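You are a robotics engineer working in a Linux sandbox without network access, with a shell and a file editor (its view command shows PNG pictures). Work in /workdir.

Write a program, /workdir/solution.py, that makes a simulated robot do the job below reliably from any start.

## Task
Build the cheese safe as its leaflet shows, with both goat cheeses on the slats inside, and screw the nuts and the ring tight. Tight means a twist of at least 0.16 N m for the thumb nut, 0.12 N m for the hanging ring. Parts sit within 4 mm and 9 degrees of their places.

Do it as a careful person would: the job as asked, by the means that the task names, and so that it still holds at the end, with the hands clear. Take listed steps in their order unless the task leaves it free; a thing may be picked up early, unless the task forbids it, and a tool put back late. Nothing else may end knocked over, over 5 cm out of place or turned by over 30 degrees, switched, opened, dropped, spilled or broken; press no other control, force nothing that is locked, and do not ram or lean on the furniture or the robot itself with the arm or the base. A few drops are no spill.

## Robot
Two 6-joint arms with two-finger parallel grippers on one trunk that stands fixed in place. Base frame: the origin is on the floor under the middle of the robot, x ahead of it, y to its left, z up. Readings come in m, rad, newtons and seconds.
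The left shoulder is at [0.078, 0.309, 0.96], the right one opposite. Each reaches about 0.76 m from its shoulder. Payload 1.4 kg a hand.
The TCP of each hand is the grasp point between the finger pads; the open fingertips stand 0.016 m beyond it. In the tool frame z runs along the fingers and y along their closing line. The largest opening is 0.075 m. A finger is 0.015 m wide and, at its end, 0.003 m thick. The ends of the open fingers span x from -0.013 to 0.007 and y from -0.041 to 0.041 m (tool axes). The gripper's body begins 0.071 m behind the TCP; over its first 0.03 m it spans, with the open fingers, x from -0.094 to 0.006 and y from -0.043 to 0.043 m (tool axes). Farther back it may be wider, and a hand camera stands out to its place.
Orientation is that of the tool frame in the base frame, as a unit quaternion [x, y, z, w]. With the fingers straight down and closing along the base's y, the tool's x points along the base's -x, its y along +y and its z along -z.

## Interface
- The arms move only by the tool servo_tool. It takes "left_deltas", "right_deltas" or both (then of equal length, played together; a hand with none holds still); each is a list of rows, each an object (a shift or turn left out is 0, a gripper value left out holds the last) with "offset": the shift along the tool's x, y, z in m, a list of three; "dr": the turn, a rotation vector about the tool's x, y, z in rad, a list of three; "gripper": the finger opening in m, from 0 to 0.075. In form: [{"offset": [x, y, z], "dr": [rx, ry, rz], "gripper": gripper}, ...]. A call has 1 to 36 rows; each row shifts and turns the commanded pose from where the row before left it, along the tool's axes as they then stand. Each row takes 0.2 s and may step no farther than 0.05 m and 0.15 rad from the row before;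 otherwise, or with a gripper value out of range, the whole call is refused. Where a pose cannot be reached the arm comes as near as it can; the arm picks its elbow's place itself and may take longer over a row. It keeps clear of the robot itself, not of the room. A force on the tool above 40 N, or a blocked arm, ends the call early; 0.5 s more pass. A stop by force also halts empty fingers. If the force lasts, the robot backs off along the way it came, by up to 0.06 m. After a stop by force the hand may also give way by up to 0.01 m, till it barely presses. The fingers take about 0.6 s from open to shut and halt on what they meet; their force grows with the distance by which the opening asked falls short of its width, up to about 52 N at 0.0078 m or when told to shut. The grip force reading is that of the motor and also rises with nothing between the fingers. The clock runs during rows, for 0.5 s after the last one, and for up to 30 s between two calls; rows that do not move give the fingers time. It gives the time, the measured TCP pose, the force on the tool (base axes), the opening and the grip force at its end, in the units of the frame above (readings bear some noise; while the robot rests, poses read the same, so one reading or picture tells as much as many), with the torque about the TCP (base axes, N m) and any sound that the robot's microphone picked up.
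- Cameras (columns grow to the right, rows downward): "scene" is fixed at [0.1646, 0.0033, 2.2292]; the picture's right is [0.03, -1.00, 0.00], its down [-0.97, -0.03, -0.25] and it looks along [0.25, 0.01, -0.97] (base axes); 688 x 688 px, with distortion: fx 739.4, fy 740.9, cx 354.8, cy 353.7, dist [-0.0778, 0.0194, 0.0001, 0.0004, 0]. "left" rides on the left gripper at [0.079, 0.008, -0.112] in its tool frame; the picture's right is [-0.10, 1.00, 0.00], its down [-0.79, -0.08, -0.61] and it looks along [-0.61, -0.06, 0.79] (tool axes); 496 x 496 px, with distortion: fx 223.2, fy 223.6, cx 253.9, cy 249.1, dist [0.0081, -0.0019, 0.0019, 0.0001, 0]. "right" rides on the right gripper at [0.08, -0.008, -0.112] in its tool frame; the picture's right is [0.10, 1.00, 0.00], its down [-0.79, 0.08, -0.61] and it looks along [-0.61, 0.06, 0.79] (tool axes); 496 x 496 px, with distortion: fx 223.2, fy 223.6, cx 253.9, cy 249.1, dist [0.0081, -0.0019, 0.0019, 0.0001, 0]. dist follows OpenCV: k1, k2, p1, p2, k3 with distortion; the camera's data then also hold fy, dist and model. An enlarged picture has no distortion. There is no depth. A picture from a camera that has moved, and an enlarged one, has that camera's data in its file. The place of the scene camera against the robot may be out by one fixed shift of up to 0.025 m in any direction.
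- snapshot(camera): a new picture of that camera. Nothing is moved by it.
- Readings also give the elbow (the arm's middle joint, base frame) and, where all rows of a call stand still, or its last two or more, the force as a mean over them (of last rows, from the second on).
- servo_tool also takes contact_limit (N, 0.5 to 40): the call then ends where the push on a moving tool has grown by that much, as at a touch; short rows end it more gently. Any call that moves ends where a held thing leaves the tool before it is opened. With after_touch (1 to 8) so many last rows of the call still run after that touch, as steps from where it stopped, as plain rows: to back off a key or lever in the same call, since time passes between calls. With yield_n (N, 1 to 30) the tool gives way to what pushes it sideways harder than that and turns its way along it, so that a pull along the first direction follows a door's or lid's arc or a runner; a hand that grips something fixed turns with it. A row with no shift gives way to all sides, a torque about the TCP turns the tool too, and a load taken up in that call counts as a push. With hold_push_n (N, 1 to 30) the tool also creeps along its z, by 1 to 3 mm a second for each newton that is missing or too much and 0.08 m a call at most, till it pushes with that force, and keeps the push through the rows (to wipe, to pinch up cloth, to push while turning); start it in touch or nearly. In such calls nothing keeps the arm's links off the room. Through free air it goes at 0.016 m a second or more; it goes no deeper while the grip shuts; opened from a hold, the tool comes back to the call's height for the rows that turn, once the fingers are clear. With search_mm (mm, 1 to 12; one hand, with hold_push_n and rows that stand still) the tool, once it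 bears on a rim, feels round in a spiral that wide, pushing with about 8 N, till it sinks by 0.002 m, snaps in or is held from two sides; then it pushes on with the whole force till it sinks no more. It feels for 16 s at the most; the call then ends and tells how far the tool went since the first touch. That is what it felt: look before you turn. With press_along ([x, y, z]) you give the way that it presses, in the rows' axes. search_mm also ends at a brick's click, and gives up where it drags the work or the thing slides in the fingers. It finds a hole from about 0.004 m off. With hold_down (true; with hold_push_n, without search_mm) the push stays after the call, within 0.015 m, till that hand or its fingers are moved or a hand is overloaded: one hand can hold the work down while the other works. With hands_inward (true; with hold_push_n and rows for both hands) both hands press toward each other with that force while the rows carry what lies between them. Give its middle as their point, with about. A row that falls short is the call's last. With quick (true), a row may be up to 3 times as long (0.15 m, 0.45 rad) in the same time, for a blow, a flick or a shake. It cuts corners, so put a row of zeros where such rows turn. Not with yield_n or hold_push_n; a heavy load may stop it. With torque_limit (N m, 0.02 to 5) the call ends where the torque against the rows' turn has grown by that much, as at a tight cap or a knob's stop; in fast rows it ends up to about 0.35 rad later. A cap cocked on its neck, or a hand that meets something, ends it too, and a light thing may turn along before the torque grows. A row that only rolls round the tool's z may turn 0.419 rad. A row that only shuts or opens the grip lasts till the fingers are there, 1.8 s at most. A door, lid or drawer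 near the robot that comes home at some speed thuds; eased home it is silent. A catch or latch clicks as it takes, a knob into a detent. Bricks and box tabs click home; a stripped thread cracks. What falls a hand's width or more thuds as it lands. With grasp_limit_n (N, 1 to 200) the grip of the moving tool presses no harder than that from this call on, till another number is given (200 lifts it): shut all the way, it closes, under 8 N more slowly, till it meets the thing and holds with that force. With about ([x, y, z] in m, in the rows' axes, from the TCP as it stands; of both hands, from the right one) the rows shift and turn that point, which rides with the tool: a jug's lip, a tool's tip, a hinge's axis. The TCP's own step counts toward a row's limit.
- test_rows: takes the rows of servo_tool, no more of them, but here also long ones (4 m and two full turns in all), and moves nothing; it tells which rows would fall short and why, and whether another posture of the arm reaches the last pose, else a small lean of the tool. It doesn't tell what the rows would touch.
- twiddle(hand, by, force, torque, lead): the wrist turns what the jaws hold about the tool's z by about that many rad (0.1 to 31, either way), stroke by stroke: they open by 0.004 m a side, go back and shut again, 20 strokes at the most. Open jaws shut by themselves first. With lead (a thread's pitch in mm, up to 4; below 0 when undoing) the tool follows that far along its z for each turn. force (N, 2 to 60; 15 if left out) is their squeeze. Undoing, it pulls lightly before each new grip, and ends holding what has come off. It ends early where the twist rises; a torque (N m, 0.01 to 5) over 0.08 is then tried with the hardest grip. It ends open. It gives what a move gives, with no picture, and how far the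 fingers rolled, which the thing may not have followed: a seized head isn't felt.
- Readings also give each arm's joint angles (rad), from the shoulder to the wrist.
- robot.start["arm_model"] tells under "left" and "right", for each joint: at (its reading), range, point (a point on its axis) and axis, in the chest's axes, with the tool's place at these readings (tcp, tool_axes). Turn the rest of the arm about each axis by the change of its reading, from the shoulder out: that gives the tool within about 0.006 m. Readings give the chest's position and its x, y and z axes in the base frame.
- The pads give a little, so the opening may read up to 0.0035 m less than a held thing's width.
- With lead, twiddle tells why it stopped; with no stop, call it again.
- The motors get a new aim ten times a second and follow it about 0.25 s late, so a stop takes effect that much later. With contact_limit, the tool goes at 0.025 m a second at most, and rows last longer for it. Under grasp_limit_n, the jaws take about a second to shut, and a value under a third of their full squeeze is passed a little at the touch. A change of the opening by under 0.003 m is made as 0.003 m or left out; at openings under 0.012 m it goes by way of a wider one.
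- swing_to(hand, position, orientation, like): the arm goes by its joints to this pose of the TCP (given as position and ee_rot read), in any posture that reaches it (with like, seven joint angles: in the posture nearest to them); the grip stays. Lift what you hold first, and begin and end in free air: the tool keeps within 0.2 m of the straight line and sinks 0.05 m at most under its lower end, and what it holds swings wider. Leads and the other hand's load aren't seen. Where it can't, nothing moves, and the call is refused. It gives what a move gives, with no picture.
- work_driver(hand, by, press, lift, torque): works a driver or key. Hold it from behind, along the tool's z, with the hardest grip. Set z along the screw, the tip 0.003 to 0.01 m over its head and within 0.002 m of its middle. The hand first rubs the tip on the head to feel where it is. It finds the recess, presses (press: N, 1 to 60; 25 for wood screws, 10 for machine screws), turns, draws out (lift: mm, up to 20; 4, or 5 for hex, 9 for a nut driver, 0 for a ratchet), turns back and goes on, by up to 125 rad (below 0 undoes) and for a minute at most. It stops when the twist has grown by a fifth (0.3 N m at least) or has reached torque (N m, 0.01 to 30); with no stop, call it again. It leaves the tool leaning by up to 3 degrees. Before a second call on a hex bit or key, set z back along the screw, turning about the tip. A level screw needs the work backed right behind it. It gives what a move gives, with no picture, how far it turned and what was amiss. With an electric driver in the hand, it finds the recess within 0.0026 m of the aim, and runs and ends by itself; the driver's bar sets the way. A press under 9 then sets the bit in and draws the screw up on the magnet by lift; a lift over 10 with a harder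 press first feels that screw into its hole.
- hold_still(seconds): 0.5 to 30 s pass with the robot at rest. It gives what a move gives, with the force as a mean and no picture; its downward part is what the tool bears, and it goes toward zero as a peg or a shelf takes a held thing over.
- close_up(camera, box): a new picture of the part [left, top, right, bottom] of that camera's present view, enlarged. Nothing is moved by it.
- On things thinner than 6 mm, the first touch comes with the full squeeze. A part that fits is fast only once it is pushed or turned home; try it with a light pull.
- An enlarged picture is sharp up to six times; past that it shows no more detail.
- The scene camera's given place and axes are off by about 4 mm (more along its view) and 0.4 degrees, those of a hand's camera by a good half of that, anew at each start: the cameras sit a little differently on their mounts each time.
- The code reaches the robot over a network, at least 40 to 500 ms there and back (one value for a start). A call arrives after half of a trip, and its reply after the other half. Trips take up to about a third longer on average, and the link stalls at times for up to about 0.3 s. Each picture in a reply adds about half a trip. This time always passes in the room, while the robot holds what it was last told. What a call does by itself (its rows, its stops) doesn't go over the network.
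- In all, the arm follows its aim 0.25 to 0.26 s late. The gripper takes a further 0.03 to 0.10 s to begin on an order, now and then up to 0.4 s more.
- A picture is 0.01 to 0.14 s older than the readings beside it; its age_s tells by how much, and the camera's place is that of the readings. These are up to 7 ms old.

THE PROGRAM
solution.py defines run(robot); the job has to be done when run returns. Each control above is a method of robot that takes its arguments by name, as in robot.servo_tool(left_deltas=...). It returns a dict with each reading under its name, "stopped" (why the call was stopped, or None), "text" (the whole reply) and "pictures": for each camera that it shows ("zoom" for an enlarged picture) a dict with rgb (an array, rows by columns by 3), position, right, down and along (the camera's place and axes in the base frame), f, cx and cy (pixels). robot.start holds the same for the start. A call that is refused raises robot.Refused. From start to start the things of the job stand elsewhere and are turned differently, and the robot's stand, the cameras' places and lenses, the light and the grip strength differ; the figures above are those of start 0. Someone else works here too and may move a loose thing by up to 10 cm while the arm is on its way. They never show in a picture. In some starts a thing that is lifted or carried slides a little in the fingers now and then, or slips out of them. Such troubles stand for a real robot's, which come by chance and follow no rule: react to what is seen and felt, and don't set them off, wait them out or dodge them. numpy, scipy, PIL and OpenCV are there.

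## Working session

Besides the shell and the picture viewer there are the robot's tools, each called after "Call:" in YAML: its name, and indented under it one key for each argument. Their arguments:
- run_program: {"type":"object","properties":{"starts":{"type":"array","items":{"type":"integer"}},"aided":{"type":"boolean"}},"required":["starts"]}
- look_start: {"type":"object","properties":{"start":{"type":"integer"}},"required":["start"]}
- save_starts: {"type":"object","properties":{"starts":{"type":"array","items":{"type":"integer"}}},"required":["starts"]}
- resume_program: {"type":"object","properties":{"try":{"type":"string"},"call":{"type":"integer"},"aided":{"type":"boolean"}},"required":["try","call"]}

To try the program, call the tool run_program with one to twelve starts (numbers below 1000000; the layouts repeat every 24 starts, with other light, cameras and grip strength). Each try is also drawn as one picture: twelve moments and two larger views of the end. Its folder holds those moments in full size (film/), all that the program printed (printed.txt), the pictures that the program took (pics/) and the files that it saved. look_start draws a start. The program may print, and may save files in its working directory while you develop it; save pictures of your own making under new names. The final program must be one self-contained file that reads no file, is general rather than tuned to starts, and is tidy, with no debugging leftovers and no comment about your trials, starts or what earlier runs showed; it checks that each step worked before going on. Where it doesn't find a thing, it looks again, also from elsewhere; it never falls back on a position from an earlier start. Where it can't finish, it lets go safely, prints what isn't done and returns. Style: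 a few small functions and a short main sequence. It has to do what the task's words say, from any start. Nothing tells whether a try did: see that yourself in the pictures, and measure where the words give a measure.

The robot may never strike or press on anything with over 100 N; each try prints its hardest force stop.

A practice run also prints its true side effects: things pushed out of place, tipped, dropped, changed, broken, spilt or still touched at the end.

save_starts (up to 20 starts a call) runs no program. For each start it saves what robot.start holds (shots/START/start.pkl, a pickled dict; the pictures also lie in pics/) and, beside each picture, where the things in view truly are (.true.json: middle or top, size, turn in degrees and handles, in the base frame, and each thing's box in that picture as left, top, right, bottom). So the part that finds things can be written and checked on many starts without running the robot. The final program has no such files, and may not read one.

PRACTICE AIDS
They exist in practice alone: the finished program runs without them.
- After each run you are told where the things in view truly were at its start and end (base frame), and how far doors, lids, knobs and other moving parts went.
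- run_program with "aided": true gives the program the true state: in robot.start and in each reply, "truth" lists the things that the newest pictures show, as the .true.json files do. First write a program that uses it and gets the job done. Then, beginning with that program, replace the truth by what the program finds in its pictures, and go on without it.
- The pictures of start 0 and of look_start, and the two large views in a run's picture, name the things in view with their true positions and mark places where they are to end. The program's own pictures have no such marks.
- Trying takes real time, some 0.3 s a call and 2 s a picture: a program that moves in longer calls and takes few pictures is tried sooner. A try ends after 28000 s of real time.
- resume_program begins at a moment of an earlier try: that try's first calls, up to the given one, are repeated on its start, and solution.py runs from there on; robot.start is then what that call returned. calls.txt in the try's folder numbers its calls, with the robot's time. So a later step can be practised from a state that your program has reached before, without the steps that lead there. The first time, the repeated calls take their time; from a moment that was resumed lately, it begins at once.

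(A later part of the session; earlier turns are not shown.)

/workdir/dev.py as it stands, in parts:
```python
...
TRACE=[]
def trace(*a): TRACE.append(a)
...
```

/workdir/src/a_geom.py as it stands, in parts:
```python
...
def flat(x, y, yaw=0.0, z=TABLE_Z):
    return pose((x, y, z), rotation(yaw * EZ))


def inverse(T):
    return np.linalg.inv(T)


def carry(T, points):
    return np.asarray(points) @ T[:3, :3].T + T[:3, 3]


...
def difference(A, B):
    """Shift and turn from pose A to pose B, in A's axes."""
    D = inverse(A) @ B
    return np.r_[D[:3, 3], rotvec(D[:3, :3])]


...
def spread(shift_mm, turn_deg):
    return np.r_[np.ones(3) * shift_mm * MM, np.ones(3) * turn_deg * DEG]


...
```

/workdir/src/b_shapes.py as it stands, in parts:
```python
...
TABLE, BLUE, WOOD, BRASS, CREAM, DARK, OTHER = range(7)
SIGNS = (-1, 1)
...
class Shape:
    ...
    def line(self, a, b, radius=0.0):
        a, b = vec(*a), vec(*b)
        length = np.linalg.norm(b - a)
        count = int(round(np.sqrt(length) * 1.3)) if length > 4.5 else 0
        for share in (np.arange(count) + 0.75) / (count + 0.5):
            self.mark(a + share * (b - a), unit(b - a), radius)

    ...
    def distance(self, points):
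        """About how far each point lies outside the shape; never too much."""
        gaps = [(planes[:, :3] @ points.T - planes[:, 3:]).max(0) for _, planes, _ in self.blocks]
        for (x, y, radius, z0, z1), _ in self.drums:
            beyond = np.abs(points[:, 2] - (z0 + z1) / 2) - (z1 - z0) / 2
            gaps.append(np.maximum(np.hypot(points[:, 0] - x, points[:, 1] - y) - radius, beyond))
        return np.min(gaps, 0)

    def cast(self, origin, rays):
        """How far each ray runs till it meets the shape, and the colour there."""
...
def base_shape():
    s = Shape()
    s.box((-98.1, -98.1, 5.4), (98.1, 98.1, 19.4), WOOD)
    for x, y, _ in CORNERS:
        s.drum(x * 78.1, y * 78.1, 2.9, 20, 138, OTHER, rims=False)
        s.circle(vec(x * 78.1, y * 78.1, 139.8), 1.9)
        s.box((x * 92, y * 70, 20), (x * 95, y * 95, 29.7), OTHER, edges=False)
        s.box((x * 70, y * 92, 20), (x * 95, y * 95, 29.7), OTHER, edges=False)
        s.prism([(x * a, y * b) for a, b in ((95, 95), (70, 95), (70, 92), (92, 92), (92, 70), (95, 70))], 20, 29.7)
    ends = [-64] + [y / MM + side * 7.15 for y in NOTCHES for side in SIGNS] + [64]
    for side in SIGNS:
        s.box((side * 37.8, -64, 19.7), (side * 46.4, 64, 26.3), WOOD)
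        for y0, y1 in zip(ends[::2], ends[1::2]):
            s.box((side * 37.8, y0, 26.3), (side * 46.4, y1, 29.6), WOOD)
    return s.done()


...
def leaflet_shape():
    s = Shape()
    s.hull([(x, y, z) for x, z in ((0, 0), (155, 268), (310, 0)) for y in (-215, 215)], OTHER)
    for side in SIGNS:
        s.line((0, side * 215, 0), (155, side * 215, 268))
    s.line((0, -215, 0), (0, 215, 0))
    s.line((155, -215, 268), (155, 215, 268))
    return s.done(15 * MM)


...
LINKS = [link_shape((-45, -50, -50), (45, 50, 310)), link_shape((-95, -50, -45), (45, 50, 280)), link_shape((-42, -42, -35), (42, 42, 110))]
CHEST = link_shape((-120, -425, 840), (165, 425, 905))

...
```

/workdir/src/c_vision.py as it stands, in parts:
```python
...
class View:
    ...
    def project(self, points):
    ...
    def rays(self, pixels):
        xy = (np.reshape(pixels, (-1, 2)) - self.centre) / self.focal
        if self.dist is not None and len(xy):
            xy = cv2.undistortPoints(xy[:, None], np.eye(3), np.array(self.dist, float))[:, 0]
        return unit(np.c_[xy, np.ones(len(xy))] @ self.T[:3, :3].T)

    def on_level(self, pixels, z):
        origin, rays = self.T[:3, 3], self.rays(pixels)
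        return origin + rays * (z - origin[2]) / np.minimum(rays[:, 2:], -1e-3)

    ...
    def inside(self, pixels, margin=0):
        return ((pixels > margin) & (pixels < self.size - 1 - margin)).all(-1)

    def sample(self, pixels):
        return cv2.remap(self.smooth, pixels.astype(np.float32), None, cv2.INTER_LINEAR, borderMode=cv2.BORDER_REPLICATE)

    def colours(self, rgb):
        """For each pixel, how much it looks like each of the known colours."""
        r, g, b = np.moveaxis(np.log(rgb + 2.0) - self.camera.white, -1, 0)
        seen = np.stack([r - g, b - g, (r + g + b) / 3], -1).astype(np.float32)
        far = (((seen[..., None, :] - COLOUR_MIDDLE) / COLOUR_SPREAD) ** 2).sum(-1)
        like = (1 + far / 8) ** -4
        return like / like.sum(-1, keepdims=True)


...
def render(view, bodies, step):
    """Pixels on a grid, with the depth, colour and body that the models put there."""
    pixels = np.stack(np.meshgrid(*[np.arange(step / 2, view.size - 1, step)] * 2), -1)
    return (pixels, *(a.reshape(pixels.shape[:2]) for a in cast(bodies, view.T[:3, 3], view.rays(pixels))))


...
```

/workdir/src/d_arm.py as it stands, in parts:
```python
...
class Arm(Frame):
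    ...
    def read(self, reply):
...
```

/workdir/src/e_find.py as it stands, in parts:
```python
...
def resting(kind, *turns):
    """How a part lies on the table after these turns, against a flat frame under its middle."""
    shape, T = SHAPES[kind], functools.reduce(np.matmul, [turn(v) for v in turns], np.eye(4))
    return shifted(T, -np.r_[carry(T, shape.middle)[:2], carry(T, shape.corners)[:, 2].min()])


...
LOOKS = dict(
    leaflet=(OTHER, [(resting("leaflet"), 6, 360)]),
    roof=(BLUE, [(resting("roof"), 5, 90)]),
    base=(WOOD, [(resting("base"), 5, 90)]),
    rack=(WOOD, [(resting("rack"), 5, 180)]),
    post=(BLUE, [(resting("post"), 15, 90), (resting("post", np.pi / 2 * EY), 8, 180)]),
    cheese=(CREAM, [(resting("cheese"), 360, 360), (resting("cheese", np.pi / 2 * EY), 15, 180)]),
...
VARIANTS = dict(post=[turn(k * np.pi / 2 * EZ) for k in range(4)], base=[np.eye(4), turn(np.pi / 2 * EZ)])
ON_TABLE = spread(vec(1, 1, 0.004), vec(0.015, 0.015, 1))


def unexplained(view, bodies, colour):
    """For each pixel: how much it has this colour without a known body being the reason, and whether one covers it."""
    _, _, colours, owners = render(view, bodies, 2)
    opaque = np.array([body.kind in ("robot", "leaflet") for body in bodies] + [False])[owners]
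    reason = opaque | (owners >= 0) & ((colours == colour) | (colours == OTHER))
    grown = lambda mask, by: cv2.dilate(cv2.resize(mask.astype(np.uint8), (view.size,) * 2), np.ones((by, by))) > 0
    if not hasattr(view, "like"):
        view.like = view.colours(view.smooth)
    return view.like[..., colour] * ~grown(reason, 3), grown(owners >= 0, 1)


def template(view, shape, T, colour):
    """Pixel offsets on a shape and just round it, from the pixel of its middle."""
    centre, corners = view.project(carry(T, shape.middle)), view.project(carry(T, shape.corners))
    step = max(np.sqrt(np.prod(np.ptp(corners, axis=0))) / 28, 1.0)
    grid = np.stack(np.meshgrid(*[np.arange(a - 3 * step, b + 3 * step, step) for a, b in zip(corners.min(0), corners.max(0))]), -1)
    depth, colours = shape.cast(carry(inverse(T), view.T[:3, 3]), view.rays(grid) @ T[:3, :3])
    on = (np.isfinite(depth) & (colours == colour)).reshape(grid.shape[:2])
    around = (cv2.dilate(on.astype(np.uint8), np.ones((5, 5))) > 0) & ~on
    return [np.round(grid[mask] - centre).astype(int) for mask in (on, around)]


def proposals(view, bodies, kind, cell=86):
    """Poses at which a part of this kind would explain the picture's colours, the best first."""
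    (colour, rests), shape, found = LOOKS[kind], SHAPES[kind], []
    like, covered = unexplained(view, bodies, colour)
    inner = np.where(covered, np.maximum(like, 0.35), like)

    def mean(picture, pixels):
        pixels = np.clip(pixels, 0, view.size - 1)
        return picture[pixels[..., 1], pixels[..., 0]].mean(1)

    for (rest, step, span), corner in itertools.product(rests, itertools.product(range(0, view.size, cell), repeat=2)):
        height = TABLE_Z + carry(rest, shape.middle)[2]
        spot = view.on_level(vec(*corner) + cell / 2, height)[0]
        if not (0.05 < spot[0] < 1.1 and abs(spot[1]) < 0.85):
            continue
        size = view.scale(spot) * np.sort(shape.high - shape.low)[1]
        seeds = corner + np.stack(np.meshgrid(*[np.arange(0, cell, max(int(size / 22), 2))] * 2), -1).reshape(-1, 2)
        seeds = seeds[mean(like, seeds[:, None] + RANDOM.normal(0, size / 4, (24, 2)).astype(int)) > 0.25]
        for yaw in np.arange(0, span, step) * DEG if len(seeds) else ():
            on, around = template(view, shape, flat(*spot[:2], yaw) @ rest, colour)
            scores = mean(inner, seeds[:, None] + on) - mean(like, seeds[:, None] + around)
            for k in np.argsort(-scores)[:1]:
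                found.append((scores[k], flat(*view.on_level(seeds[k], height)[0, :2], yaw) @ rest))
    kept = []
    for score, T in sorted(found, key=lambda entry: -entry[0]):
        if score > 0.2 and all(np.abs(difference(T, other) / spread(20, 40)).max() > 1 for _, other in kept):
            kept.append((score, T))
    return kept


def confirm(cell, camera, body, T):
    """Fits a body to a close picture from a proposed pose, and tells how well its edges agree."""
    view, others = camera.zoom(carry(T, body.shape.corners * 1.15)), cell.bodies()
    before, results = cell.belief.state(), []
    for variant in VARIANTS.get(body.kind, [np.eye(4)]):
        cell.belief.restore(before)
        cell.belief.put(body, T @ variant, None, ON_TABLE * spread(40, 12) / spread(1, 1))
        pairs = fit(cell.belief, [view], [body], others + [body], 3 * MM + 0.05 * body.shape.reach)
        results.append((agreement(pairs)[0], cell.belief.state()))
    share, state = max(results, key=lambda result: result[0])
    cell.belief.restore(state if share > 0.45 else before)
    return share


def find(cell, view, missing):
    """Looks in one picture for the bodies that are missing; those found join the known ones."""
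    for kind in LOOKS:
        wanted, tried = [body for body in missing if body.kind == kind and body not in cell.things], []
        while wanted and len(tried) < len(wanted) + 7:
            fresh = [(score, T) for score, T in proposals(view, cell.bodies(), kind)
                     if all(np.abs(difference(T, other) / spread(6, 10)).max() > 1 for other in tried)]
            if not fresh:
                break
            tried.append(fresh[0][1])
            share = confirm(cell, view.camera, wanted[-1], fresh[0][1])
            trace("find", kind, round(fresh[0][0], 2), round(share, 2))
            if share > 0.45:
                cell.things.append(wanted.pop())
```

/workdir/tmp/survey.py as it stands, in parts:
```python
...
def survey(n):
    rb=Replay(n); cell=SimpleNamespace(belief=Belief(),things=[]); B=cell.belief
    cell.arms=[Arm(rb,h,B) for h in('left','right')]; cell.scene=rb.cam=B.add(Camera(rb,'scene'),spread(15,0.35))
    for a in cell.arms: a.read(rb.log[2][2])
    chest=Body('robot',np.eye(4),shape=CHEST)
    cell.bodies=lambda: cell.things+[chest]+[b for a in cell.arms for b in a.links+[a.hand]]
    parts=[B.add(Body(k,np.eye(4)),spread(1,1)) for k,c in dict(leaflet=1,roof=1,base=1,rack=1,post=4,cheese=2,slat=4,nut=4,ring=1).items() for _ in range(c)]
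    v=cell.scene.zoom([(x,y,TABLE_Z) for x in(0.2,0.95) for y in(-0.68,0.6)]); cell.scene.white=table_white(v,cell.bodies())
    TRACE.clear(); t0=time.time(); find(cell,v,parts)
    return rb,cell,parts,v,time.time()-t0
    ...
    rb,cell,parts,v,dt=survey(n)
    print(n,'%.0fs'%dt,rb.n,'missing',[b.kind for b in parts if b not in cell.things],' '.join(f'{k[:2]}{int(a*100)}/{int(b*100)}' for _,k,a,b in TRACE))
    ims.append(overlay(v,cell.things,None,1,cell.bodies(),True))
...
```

View /workdir/tmp/a.png

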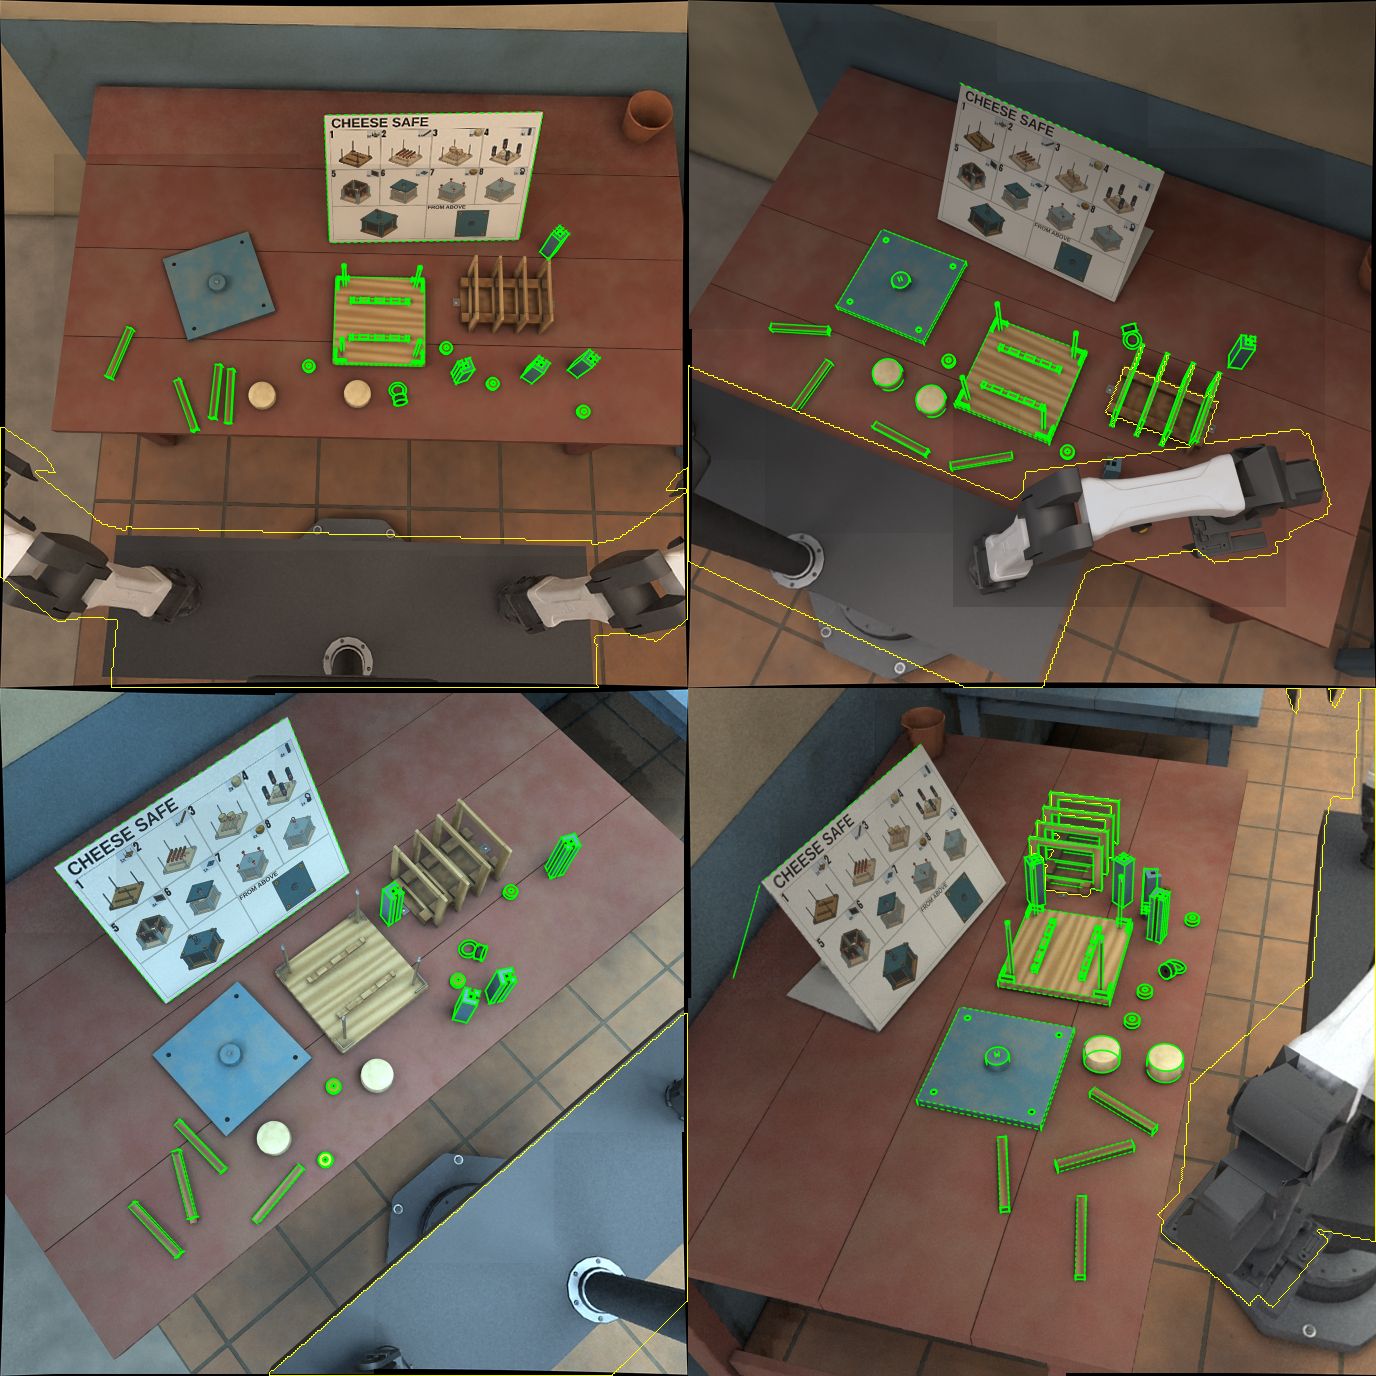

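```bash
cd /workdir; python3 - <<'E'
s=open('src/b_shapes.py').read()
s=s.replace('''    for side in SIGNS:
        s.line((0, side * 215, 0), (155, side * 215, 268))
    s.line((0, -215, 0), (0, 215, 0))
    s.line((155, -215, 268), (155, 215, 268))
''','''    for a, b in itertools.product(SIGNS, SIGNS):
        s.line((a * 155, b * 215, 0), (0, b * 215, 268))
    for x, z in ((-155, 0), (0, 268), (155, 0)):
        s.line((x, -215, z), (x, 215, z))
''').replace("for x, z in ((0, 0), (155, 268), (310, 0)) for y","for x, z in ((-155, 0), (0, 268), (155, 0)) for y")
s=s.replace("(165, 425, 905)","(152, 425, 905)")
open('src/b_shapes.py','w').write(s)
s=open('src/e_find.py').read()
s=s.replace('''    leaflet=(OTHER, [(resting("leaflet"), 6, 360)]),
''','').replace('''    post=(BLUE''','''    leaflet=(OTHER, [(resting("leaflet"), 6, 180)]),
    post=(BLUE''')
a=s.index("def unexplained("); b=s.index("def template(")
s=s[:a]+'''def table_edge(view, bodies):
    """How far ahead of the robot the table begins."""
    spots = np.stack(np.meshgrid(np.arange(0.1, 0.6, MM), np.arange(-0.5, 0.5, 0.01), TABLE_Z), -1)[:, :, 0]
    pixels = view.project(spots)
    free = view.inside(pixels) & (cast(bodies, view.T[:3, 3], view.rays(pixels))[2] < 0).reshape(pixels.shape[:2])
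    share = (view.colours(view.sample(pixels))[..., TABLE] * free).sum(0) / (free.sum(0) + 3)
    sums = np.cumsum(share - 0.6 * np.median(share[-150:]))
    return spots[0, sums.argmin() + 1, 0]


def unexplained(cell, view, colour):
    """For each pixel: how much it has this colour without a known body being the reason, and whether one covers it."""
    bodies = cell.bodies()
    pixels, _, colours, owners = render(view, bodies, 2)
    x, y, _ = view.on_level(pixels, TABLE_Z).T.reshape(3, *owners.shape)
    opaque = np.array([body.kind in ("robot", "leaflet") for body in bodies] + [False])[owners]
    reason = opaque | (owners >= 0) & ((colours == colour) | (colours == OTHER)) | (x < cell.edge - 0.02)

    def grown(mask, by):
        return cv2.dilate(cv2.resize(mask.astype(np.uint8), (view.size,) * 2), np.ones((by, by))) > 0

    return view.like[..., colour] * ~grown(reason, 3), grown(owners >= 0, 1)


'''+s[b:]
s=s.replace('''def proposals(view, bodies, kind, cell=86):''','''def proposals(cell, view, kind):''')
s=s.replace("unexplained(view, bodies, colour)\n","unexplained(cell, view, colour)\n    tile = view.size // (8 if shape.reach < 0.1 else 4)\n")
s=s.replace("range(0, view.size, cell)","range(0, view.size, tile)").replace("+ cell / 2, height","+ tile / 2, height").replace("np.arange(0, cell, max","np.arange(0, tile, max")
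s=s.replace("(0.05 < spot[0] < 1.1 and abs(spot[1]) < 0.85)","(0.05 < spot[0] < 1.15 and abs(spot[1]) < 0.85)")
s=s.replace('''            for k in np.argsort(-scores)[:1]:
                found.append((scores[k], flat(*view.on_level(seeds[k], height)[0, :2], yaw) @ rest))
''','''            odds = 1.0 if rest is rests[0][0] else 0.9
            found.append((scores.max() * odds, flat(*view.on_level(seeds[scores.argmax()], height)[0, :2], yaw) @ rest))
''')
s=s.replace("if score > 0.2 and all(np.abs(difference(T, other) / spread(20, 40)).max() > 1 for _, other in kept):","if score > 0.22 and len(kept) < 12 and all(np.abs(difference(T, other) / spread(20, 40)).max() > 1 for _, other in kept):")
s=s.replace('''        cell.belief.put(body, T @ variant, None, ON_TABLE * spread(40, 12) / spread(1, 1))
''','''        cell.belief.put(body, T @ variant, None, spread(20, 3) if body.kind == "leaflet" else on_table(40, 12))
''').replace('''ON_TABLE = spread(vec(1, 1, 0.004), vec(0.015, 0.015, 1))
''','''

def on_table(shift_mm, turn_deg):
    return spread(vec(shift_mm, shift_mm, 0.25), vec(0.2, 0.2, turn_deg))
''')
a=s.index("def find(")
s=s[:a]+'''def overlaps(body, T, other):
    return (other.shape.distance(carry(inverse(other.T) @ T, body.shape.skin)) < 1.5 * MM).mean() > 0.3


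def find(cell, view, missing):
    """Looks in one picture for the bodies that are missing; those found join the known ones."""
    for kind in LOOKS:
        wanted, count = [body for body in missing if body.kind == kind and body not in cell.things], None
        while wanted and len(wanted) != count:
            count, refused = len(wanted), 0
            for score, T in proposals(cell, view, kind):
                if wanted and refused < 4 and not any(overlaps(wanted[-1], T, other) for other in cell.things if other.kind == kind):
                    share = confirm(cell, view.camera, wanted[-1], T)
                    trace("find", kind, round(score, 2), round(share, 2))
                    refused += share <= 0.45
                    if share > 0.45:
                        cell.things.append(wanted.pop())


'''
open('src/e_find.py','w').write(s)
s=open('src/c_vision.py').read()
s=s.replace('''    def colours(self, rgb):''','''    @functools.cached_property
    def like(self):
        return self.colours(self.smooth)

    def colours(self, rgb):''')
open('src/c_vision.py','w').write(s)
s=open('tmp/survey.py').read()
s=s.replace("TRACE.clear();","cell.edge=table_edge(v,cell.bodies()); TRACE.clear();").replace("'%.0fs'%dt,rb.n,","'%.0fs'%dt,rb.n,'edge %.3f'%(table_edge(v,cell.bodies())-parts[2].p[0]),'dz %.0f'%((cell.scene.p-cell.scene.nominal[:3,3])[2]*1e3),")
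open('tmp/survey.py','w').write(s)
E
export OMP_NUM_THREADS=1 OPENBLAS_NUM_THREADS=1; python3 tmp/survey.py 2 3 > tmp/o.txt & python3 -m cProfile -o tmp/prof tmp/survey.py 0 8; wait; cat tmp/o.txt; python3 -c "
import pstats; pstats.Stats('tmp/prof').sort_stats('cumtime').print_stats(22)" | grep -E "src|survey|solve" | cut -c1-130
```

```text
0 24s 25 edge 0.341 dz -3 missing ['base'] ro93/96 ba50/27 ba48/22 ba46/22 ba45/17 ra50/82 le55/100 po78/95 po77/91 po66/90 po65/91 ch71/94 ch69/87 sl68/69 sl61/66 sl57/62 sl48/66 nu79/65 nu77/66 nu71/76 nu28/9 nu23/17 nu76/75 ri59/82
8 28s 24 edge -0.256 dz -23 missing [] ro90/96 ba63/73 ra60/80 le47/100 po71/85 po65/87 po50/86 po45/14 po42/7 po39/20 po38/12 po60/91 ch72/90 ch70/98 sl64/53 sl63/87 sl61/71 sl59/82 nu85/78 nu79/82 nu76/67 nu74/65 ri48/72
2 17s 20 edge -0.254 dz -7 missing [] ro90/87 ba59/65 ra56/83 le50/85 po60/96 po60/91 po56/87 po56/100 ch73/100 ch72/94 sl64/77 sl63/79 sl60/65 sl59/51 nu82/74 nu75/72 nu71/48 nu73/75 ri57/84
3 24s 26 edge 0.319 dz -13 missing ['base', 'nut'] ro90/93 ba56/32 ba56/28 ba48/25 ba48/31 ra63/69 le56/100 po79/97 po63/100 po59/98 po55/97 ch69/84 ch59/28 ch56/28 ch52/28 ch43/24 ch63/79 sl61/56 sl61/80 sl57/88 sl53/73 nu78/51 nu75/64 nu63/54 ri45/82
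        1    0.000    0.000   55.756   55.756 tmp/survey.py:1(<module>)
        2    0.000    0.000   54.129   27.064 tmp/survey.py:20(survey)
        2    0.006    0.003   52.875   26.438 /workdir/src/e_find.py:113(find)
       20   11.446    0.572   29.903    1.495 /workdir/src/e_find.py:64(proposals)
       47    0.005    0.000   22.958    0.488 /workdir/src/e_find.py:95(confirm)
       49    0.039    0.001   16.562    0.338 /workdir/src/c_vision.py:85(zoom)
       49    1.981    0.040   16.339    0.333 tmp/survey.py:8(close_up)
    16684    5.050    0.000    8.489    0.001 /workdir/src/c_vision.py:24(project)
    14618    5.111    0.000    8.370    0.001 /workdir/src/e_find.py:71(mean)
     6774    0.621    0.000    7.275    0.001 /workdir/src/e_find.py:53(template)
       88    0.459    0.005    7.111    0.081 /workdir/src/c_vision.py:206(fit)
     8247    0.761    0.000    4.297    0.001 /workdir/src/b_shapes.py:72(cast)
    15575    0.988    0.000    3.149    0.000 /workdir/src/c_vision.py:34(rays)
    65664    2.574    0.000    3.071    0.000 /workdir/src/b_shapes.py:99(block_span)
      498    0.024    0.000    2.666    0.005 /workdir/src/c_vision.py:163(match)
      921    0.268    0.000    2.549    0.003 /workdir/src/c_vision.py:48(inside)
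```

```bash
cd /workdir; ls; wc -l src/*; cat src/a_geom.py
```

```text
dev.py
e1.py
e2.py
e3.py
e4.py
e5.py
e6.py
explib.py
kin.py
mk.sh
mont.py
pics
runs
shots
solution.py
src
start0
tmp
tools.py
  197 src/a_geom.py
  254 src/b_shapes.py
  269 src/c_vision.py
  121 src/d_arm.py
  127 src/e_find.py
  968 total
"""Builds the cheese safe: slats, cheeses, posts, panels, roof, thumb nuts and hanging ring.

Every part has a small solid model. The models are fitted to the edges in the pictures, which gives
the true places of the parts and of the hands; grasps and ways are checked against the same models.
Lengths are in m, angles in rad, poses are 4 x 4 matrices in the robot's base frame.
"""
import functools
import itertools
from types import SimpleNamespace

import cv2
import numpy as np
from scipy.linalg import block_diag
from scipy.sparse.csgraph import dijkstra
from scipy.spatial import ConvexHull
from scipy.spatial.transform import Rotation

MM, DEG = 1e-3, np.pi / 180
EX, EY, EZ = np.eye(3)
TABLE_Z = 0.74
RANDOM = np.random.default_rng(1)


class Failed(Exception):
    """A step did not work."""


# ---------------------------------------------------------------- poses

def vec(*values):
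    return np.array(values, float)


def unit(v):
    return v / np.maximum(np.linalg.norm(v, axis=-1, keepdims=True), 1e-12)


def wrap(angle, period=2 * np.pi):
    return (angle + period / 2) % period - period / 2


def rotation(v):
    return cv2.Rodrigues(np.array(v, float))[0]


def rotvec(R):
    return cv2.Rodrigues(np.array(R, float))[0].ravel()


def pose(p=(0, 0, 0), R=None):
    T = np.eye(4)
    T[:3, 3] = p
    if R is not None:
        T[:3, :3] = R
    return T


def turn(v, about=(0, 0, 0)):
    R = rotation(v)
    return pose(about - R @ about, R)


def flat(x, y, yaw=0.0, z=TABLE_Z):
    return pose((x, y, z), rotation(yaw * EZ))


def inverse(T):
    return np.linalg.inv(T)


def carry(T, points):
    return np.asarray(points) @ T[:3, :3].T + T[:3, 3]


def shifted(T, shift):
    moved = np.array(T)
    moved[..., :3, 3] += shift
    return moved


def yaw_of(T):
    return np.arctan2(T[1, 0] - T[0, 1], T[0, 0] + T[1, 1])


def tilt_of(T):
    return np.arccos(np.clip(T[2, 2], -1, 1))


def difference(A, B):
    """Shift and turn from pose A to pose B, in A's axes."""
    D = inverse(A) @ B
    return np.r_[D[:3, 3], rotvec(D[:3, :3])]


def nudged(T, step):
    return T @ pose(step[:3], rotation(step[3:]))


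def between(A, B, share):
    return nudged(A, share * difference(A, B))


def spread(shift_mm, turn_deg):
    return np.r_[np.ones(3) * shift_mm * MM, np.ones(3) * turn_deg * DEG]


def adjoint(T):
    """Takes a small shift and turn in T's axes to the same motion about the base frame's origin."""
    A = np.zeros((6, 6))
    A[:3, :3] = A[3:, 3:] = T[:3, :3]
    A[:3, 3:] = np.cross(T[:3, 3], T[:3, :3].T).T
    return A


# ---------------------------------------------------------------- what is known, and how well

class Frame:
    """A pose that may ride on another one. Its gain takes its entries in the filter to its own motion."""
    index, gain = None, np.eye(6)

    def __init__(self, local, parent=None):
        self.local, self.parent = local, parent

    @property
    def T(self):
        return self.parent.T @ self.local if self.parent else self.local

    @property
    def p(self):
        return self.T[:3, 3]

    def nudge(self, step):
        self.local = nudged(self.local, step)


class Belief:
    """A Kalman filter over the cameras' mounts, the arms' errors and the places of all parts."""

    def __init__(self):
        self.frames, self.P = [], np.zeros((0, 0))

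    def add(self, frame, doubt):
        frame.index = len(self.P) + np.arange(len(doubt))
        self.frames.append(frame)
        self.P = block_diag(self.P, np.diag(doubt ** 2))
        return frame

    def slope(self, frame):
        """How a frame moves with each entry of the filter."""
        S = np.zeros((6, len(self.P)))
        while frame:
            if frame.index is not None:
                S[:, frame.index] = adjoint(frame.T) @ frame.gain
            frame = frame.parent
        return S

    def nudge(self, step):
        for frame in self.frames:
            frame.nudge(step[frame.index])

    def loosen(self, frame, doubt, axes=np.eye(3)):
        """Adds doubt about a frame, given along the axes named."""
        M = block_diag(*[frame.T[:3, :3].T @ axes] * 2) * doubt
        self.P[np.ix_(frame.index, frame.index)] += M @ M.T

    def fade(self, index, keep, doubt):
        self.P[index] *= np.reshape(keep, (-1, 1))
        self.P[:, index] *= keep
        self.P[index, index] += (1 - np.square(keep)) * doubt ** 2

    def put(self, frame, T, parent, doubt, axes=np.eye(3)):
        """Sets a frame anew and forgets what was known of it."""
        frame.local, frame.parent = inverse(parent.T) @ T if parent else T, parent
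        self.fade(frame.index, 0.0, 0.0)
        self.loosen(frame, doubt, axes)

    def attach(self, frame, parent):
        """Lets a frame ride on another one from now on, and keeps what is known of it."""
        F, T = np.eye(len(self.P)), frame.T
        F[frame.index] = adjoint(inverse(T)) @ (self.slope(frame) - self.slope(parent))
        frame.local, frame.parent = inverse(parent.T) @ T if parent else T, parent
        self.P = F @ self.P @ F.T

    def doubt(self, frame, other, at):
        """The doubt about one frame against another, in the axes of the pose at."""
        S = adjoint(inverse(at)) @ (self.slope(frame) - self.slope(other))
        return np.sqrt(np.abs(np.diag(S @ self.P @ S.T)))

    def state(self):
        return self.P.copy(), [dict(vars(frame)) for frame in self.frames]

    def restore(self, state):
        self.P = state[0].copy()
        for frame, values in zip(self.frames, state[1]):
            vars(frame).update(values)
```

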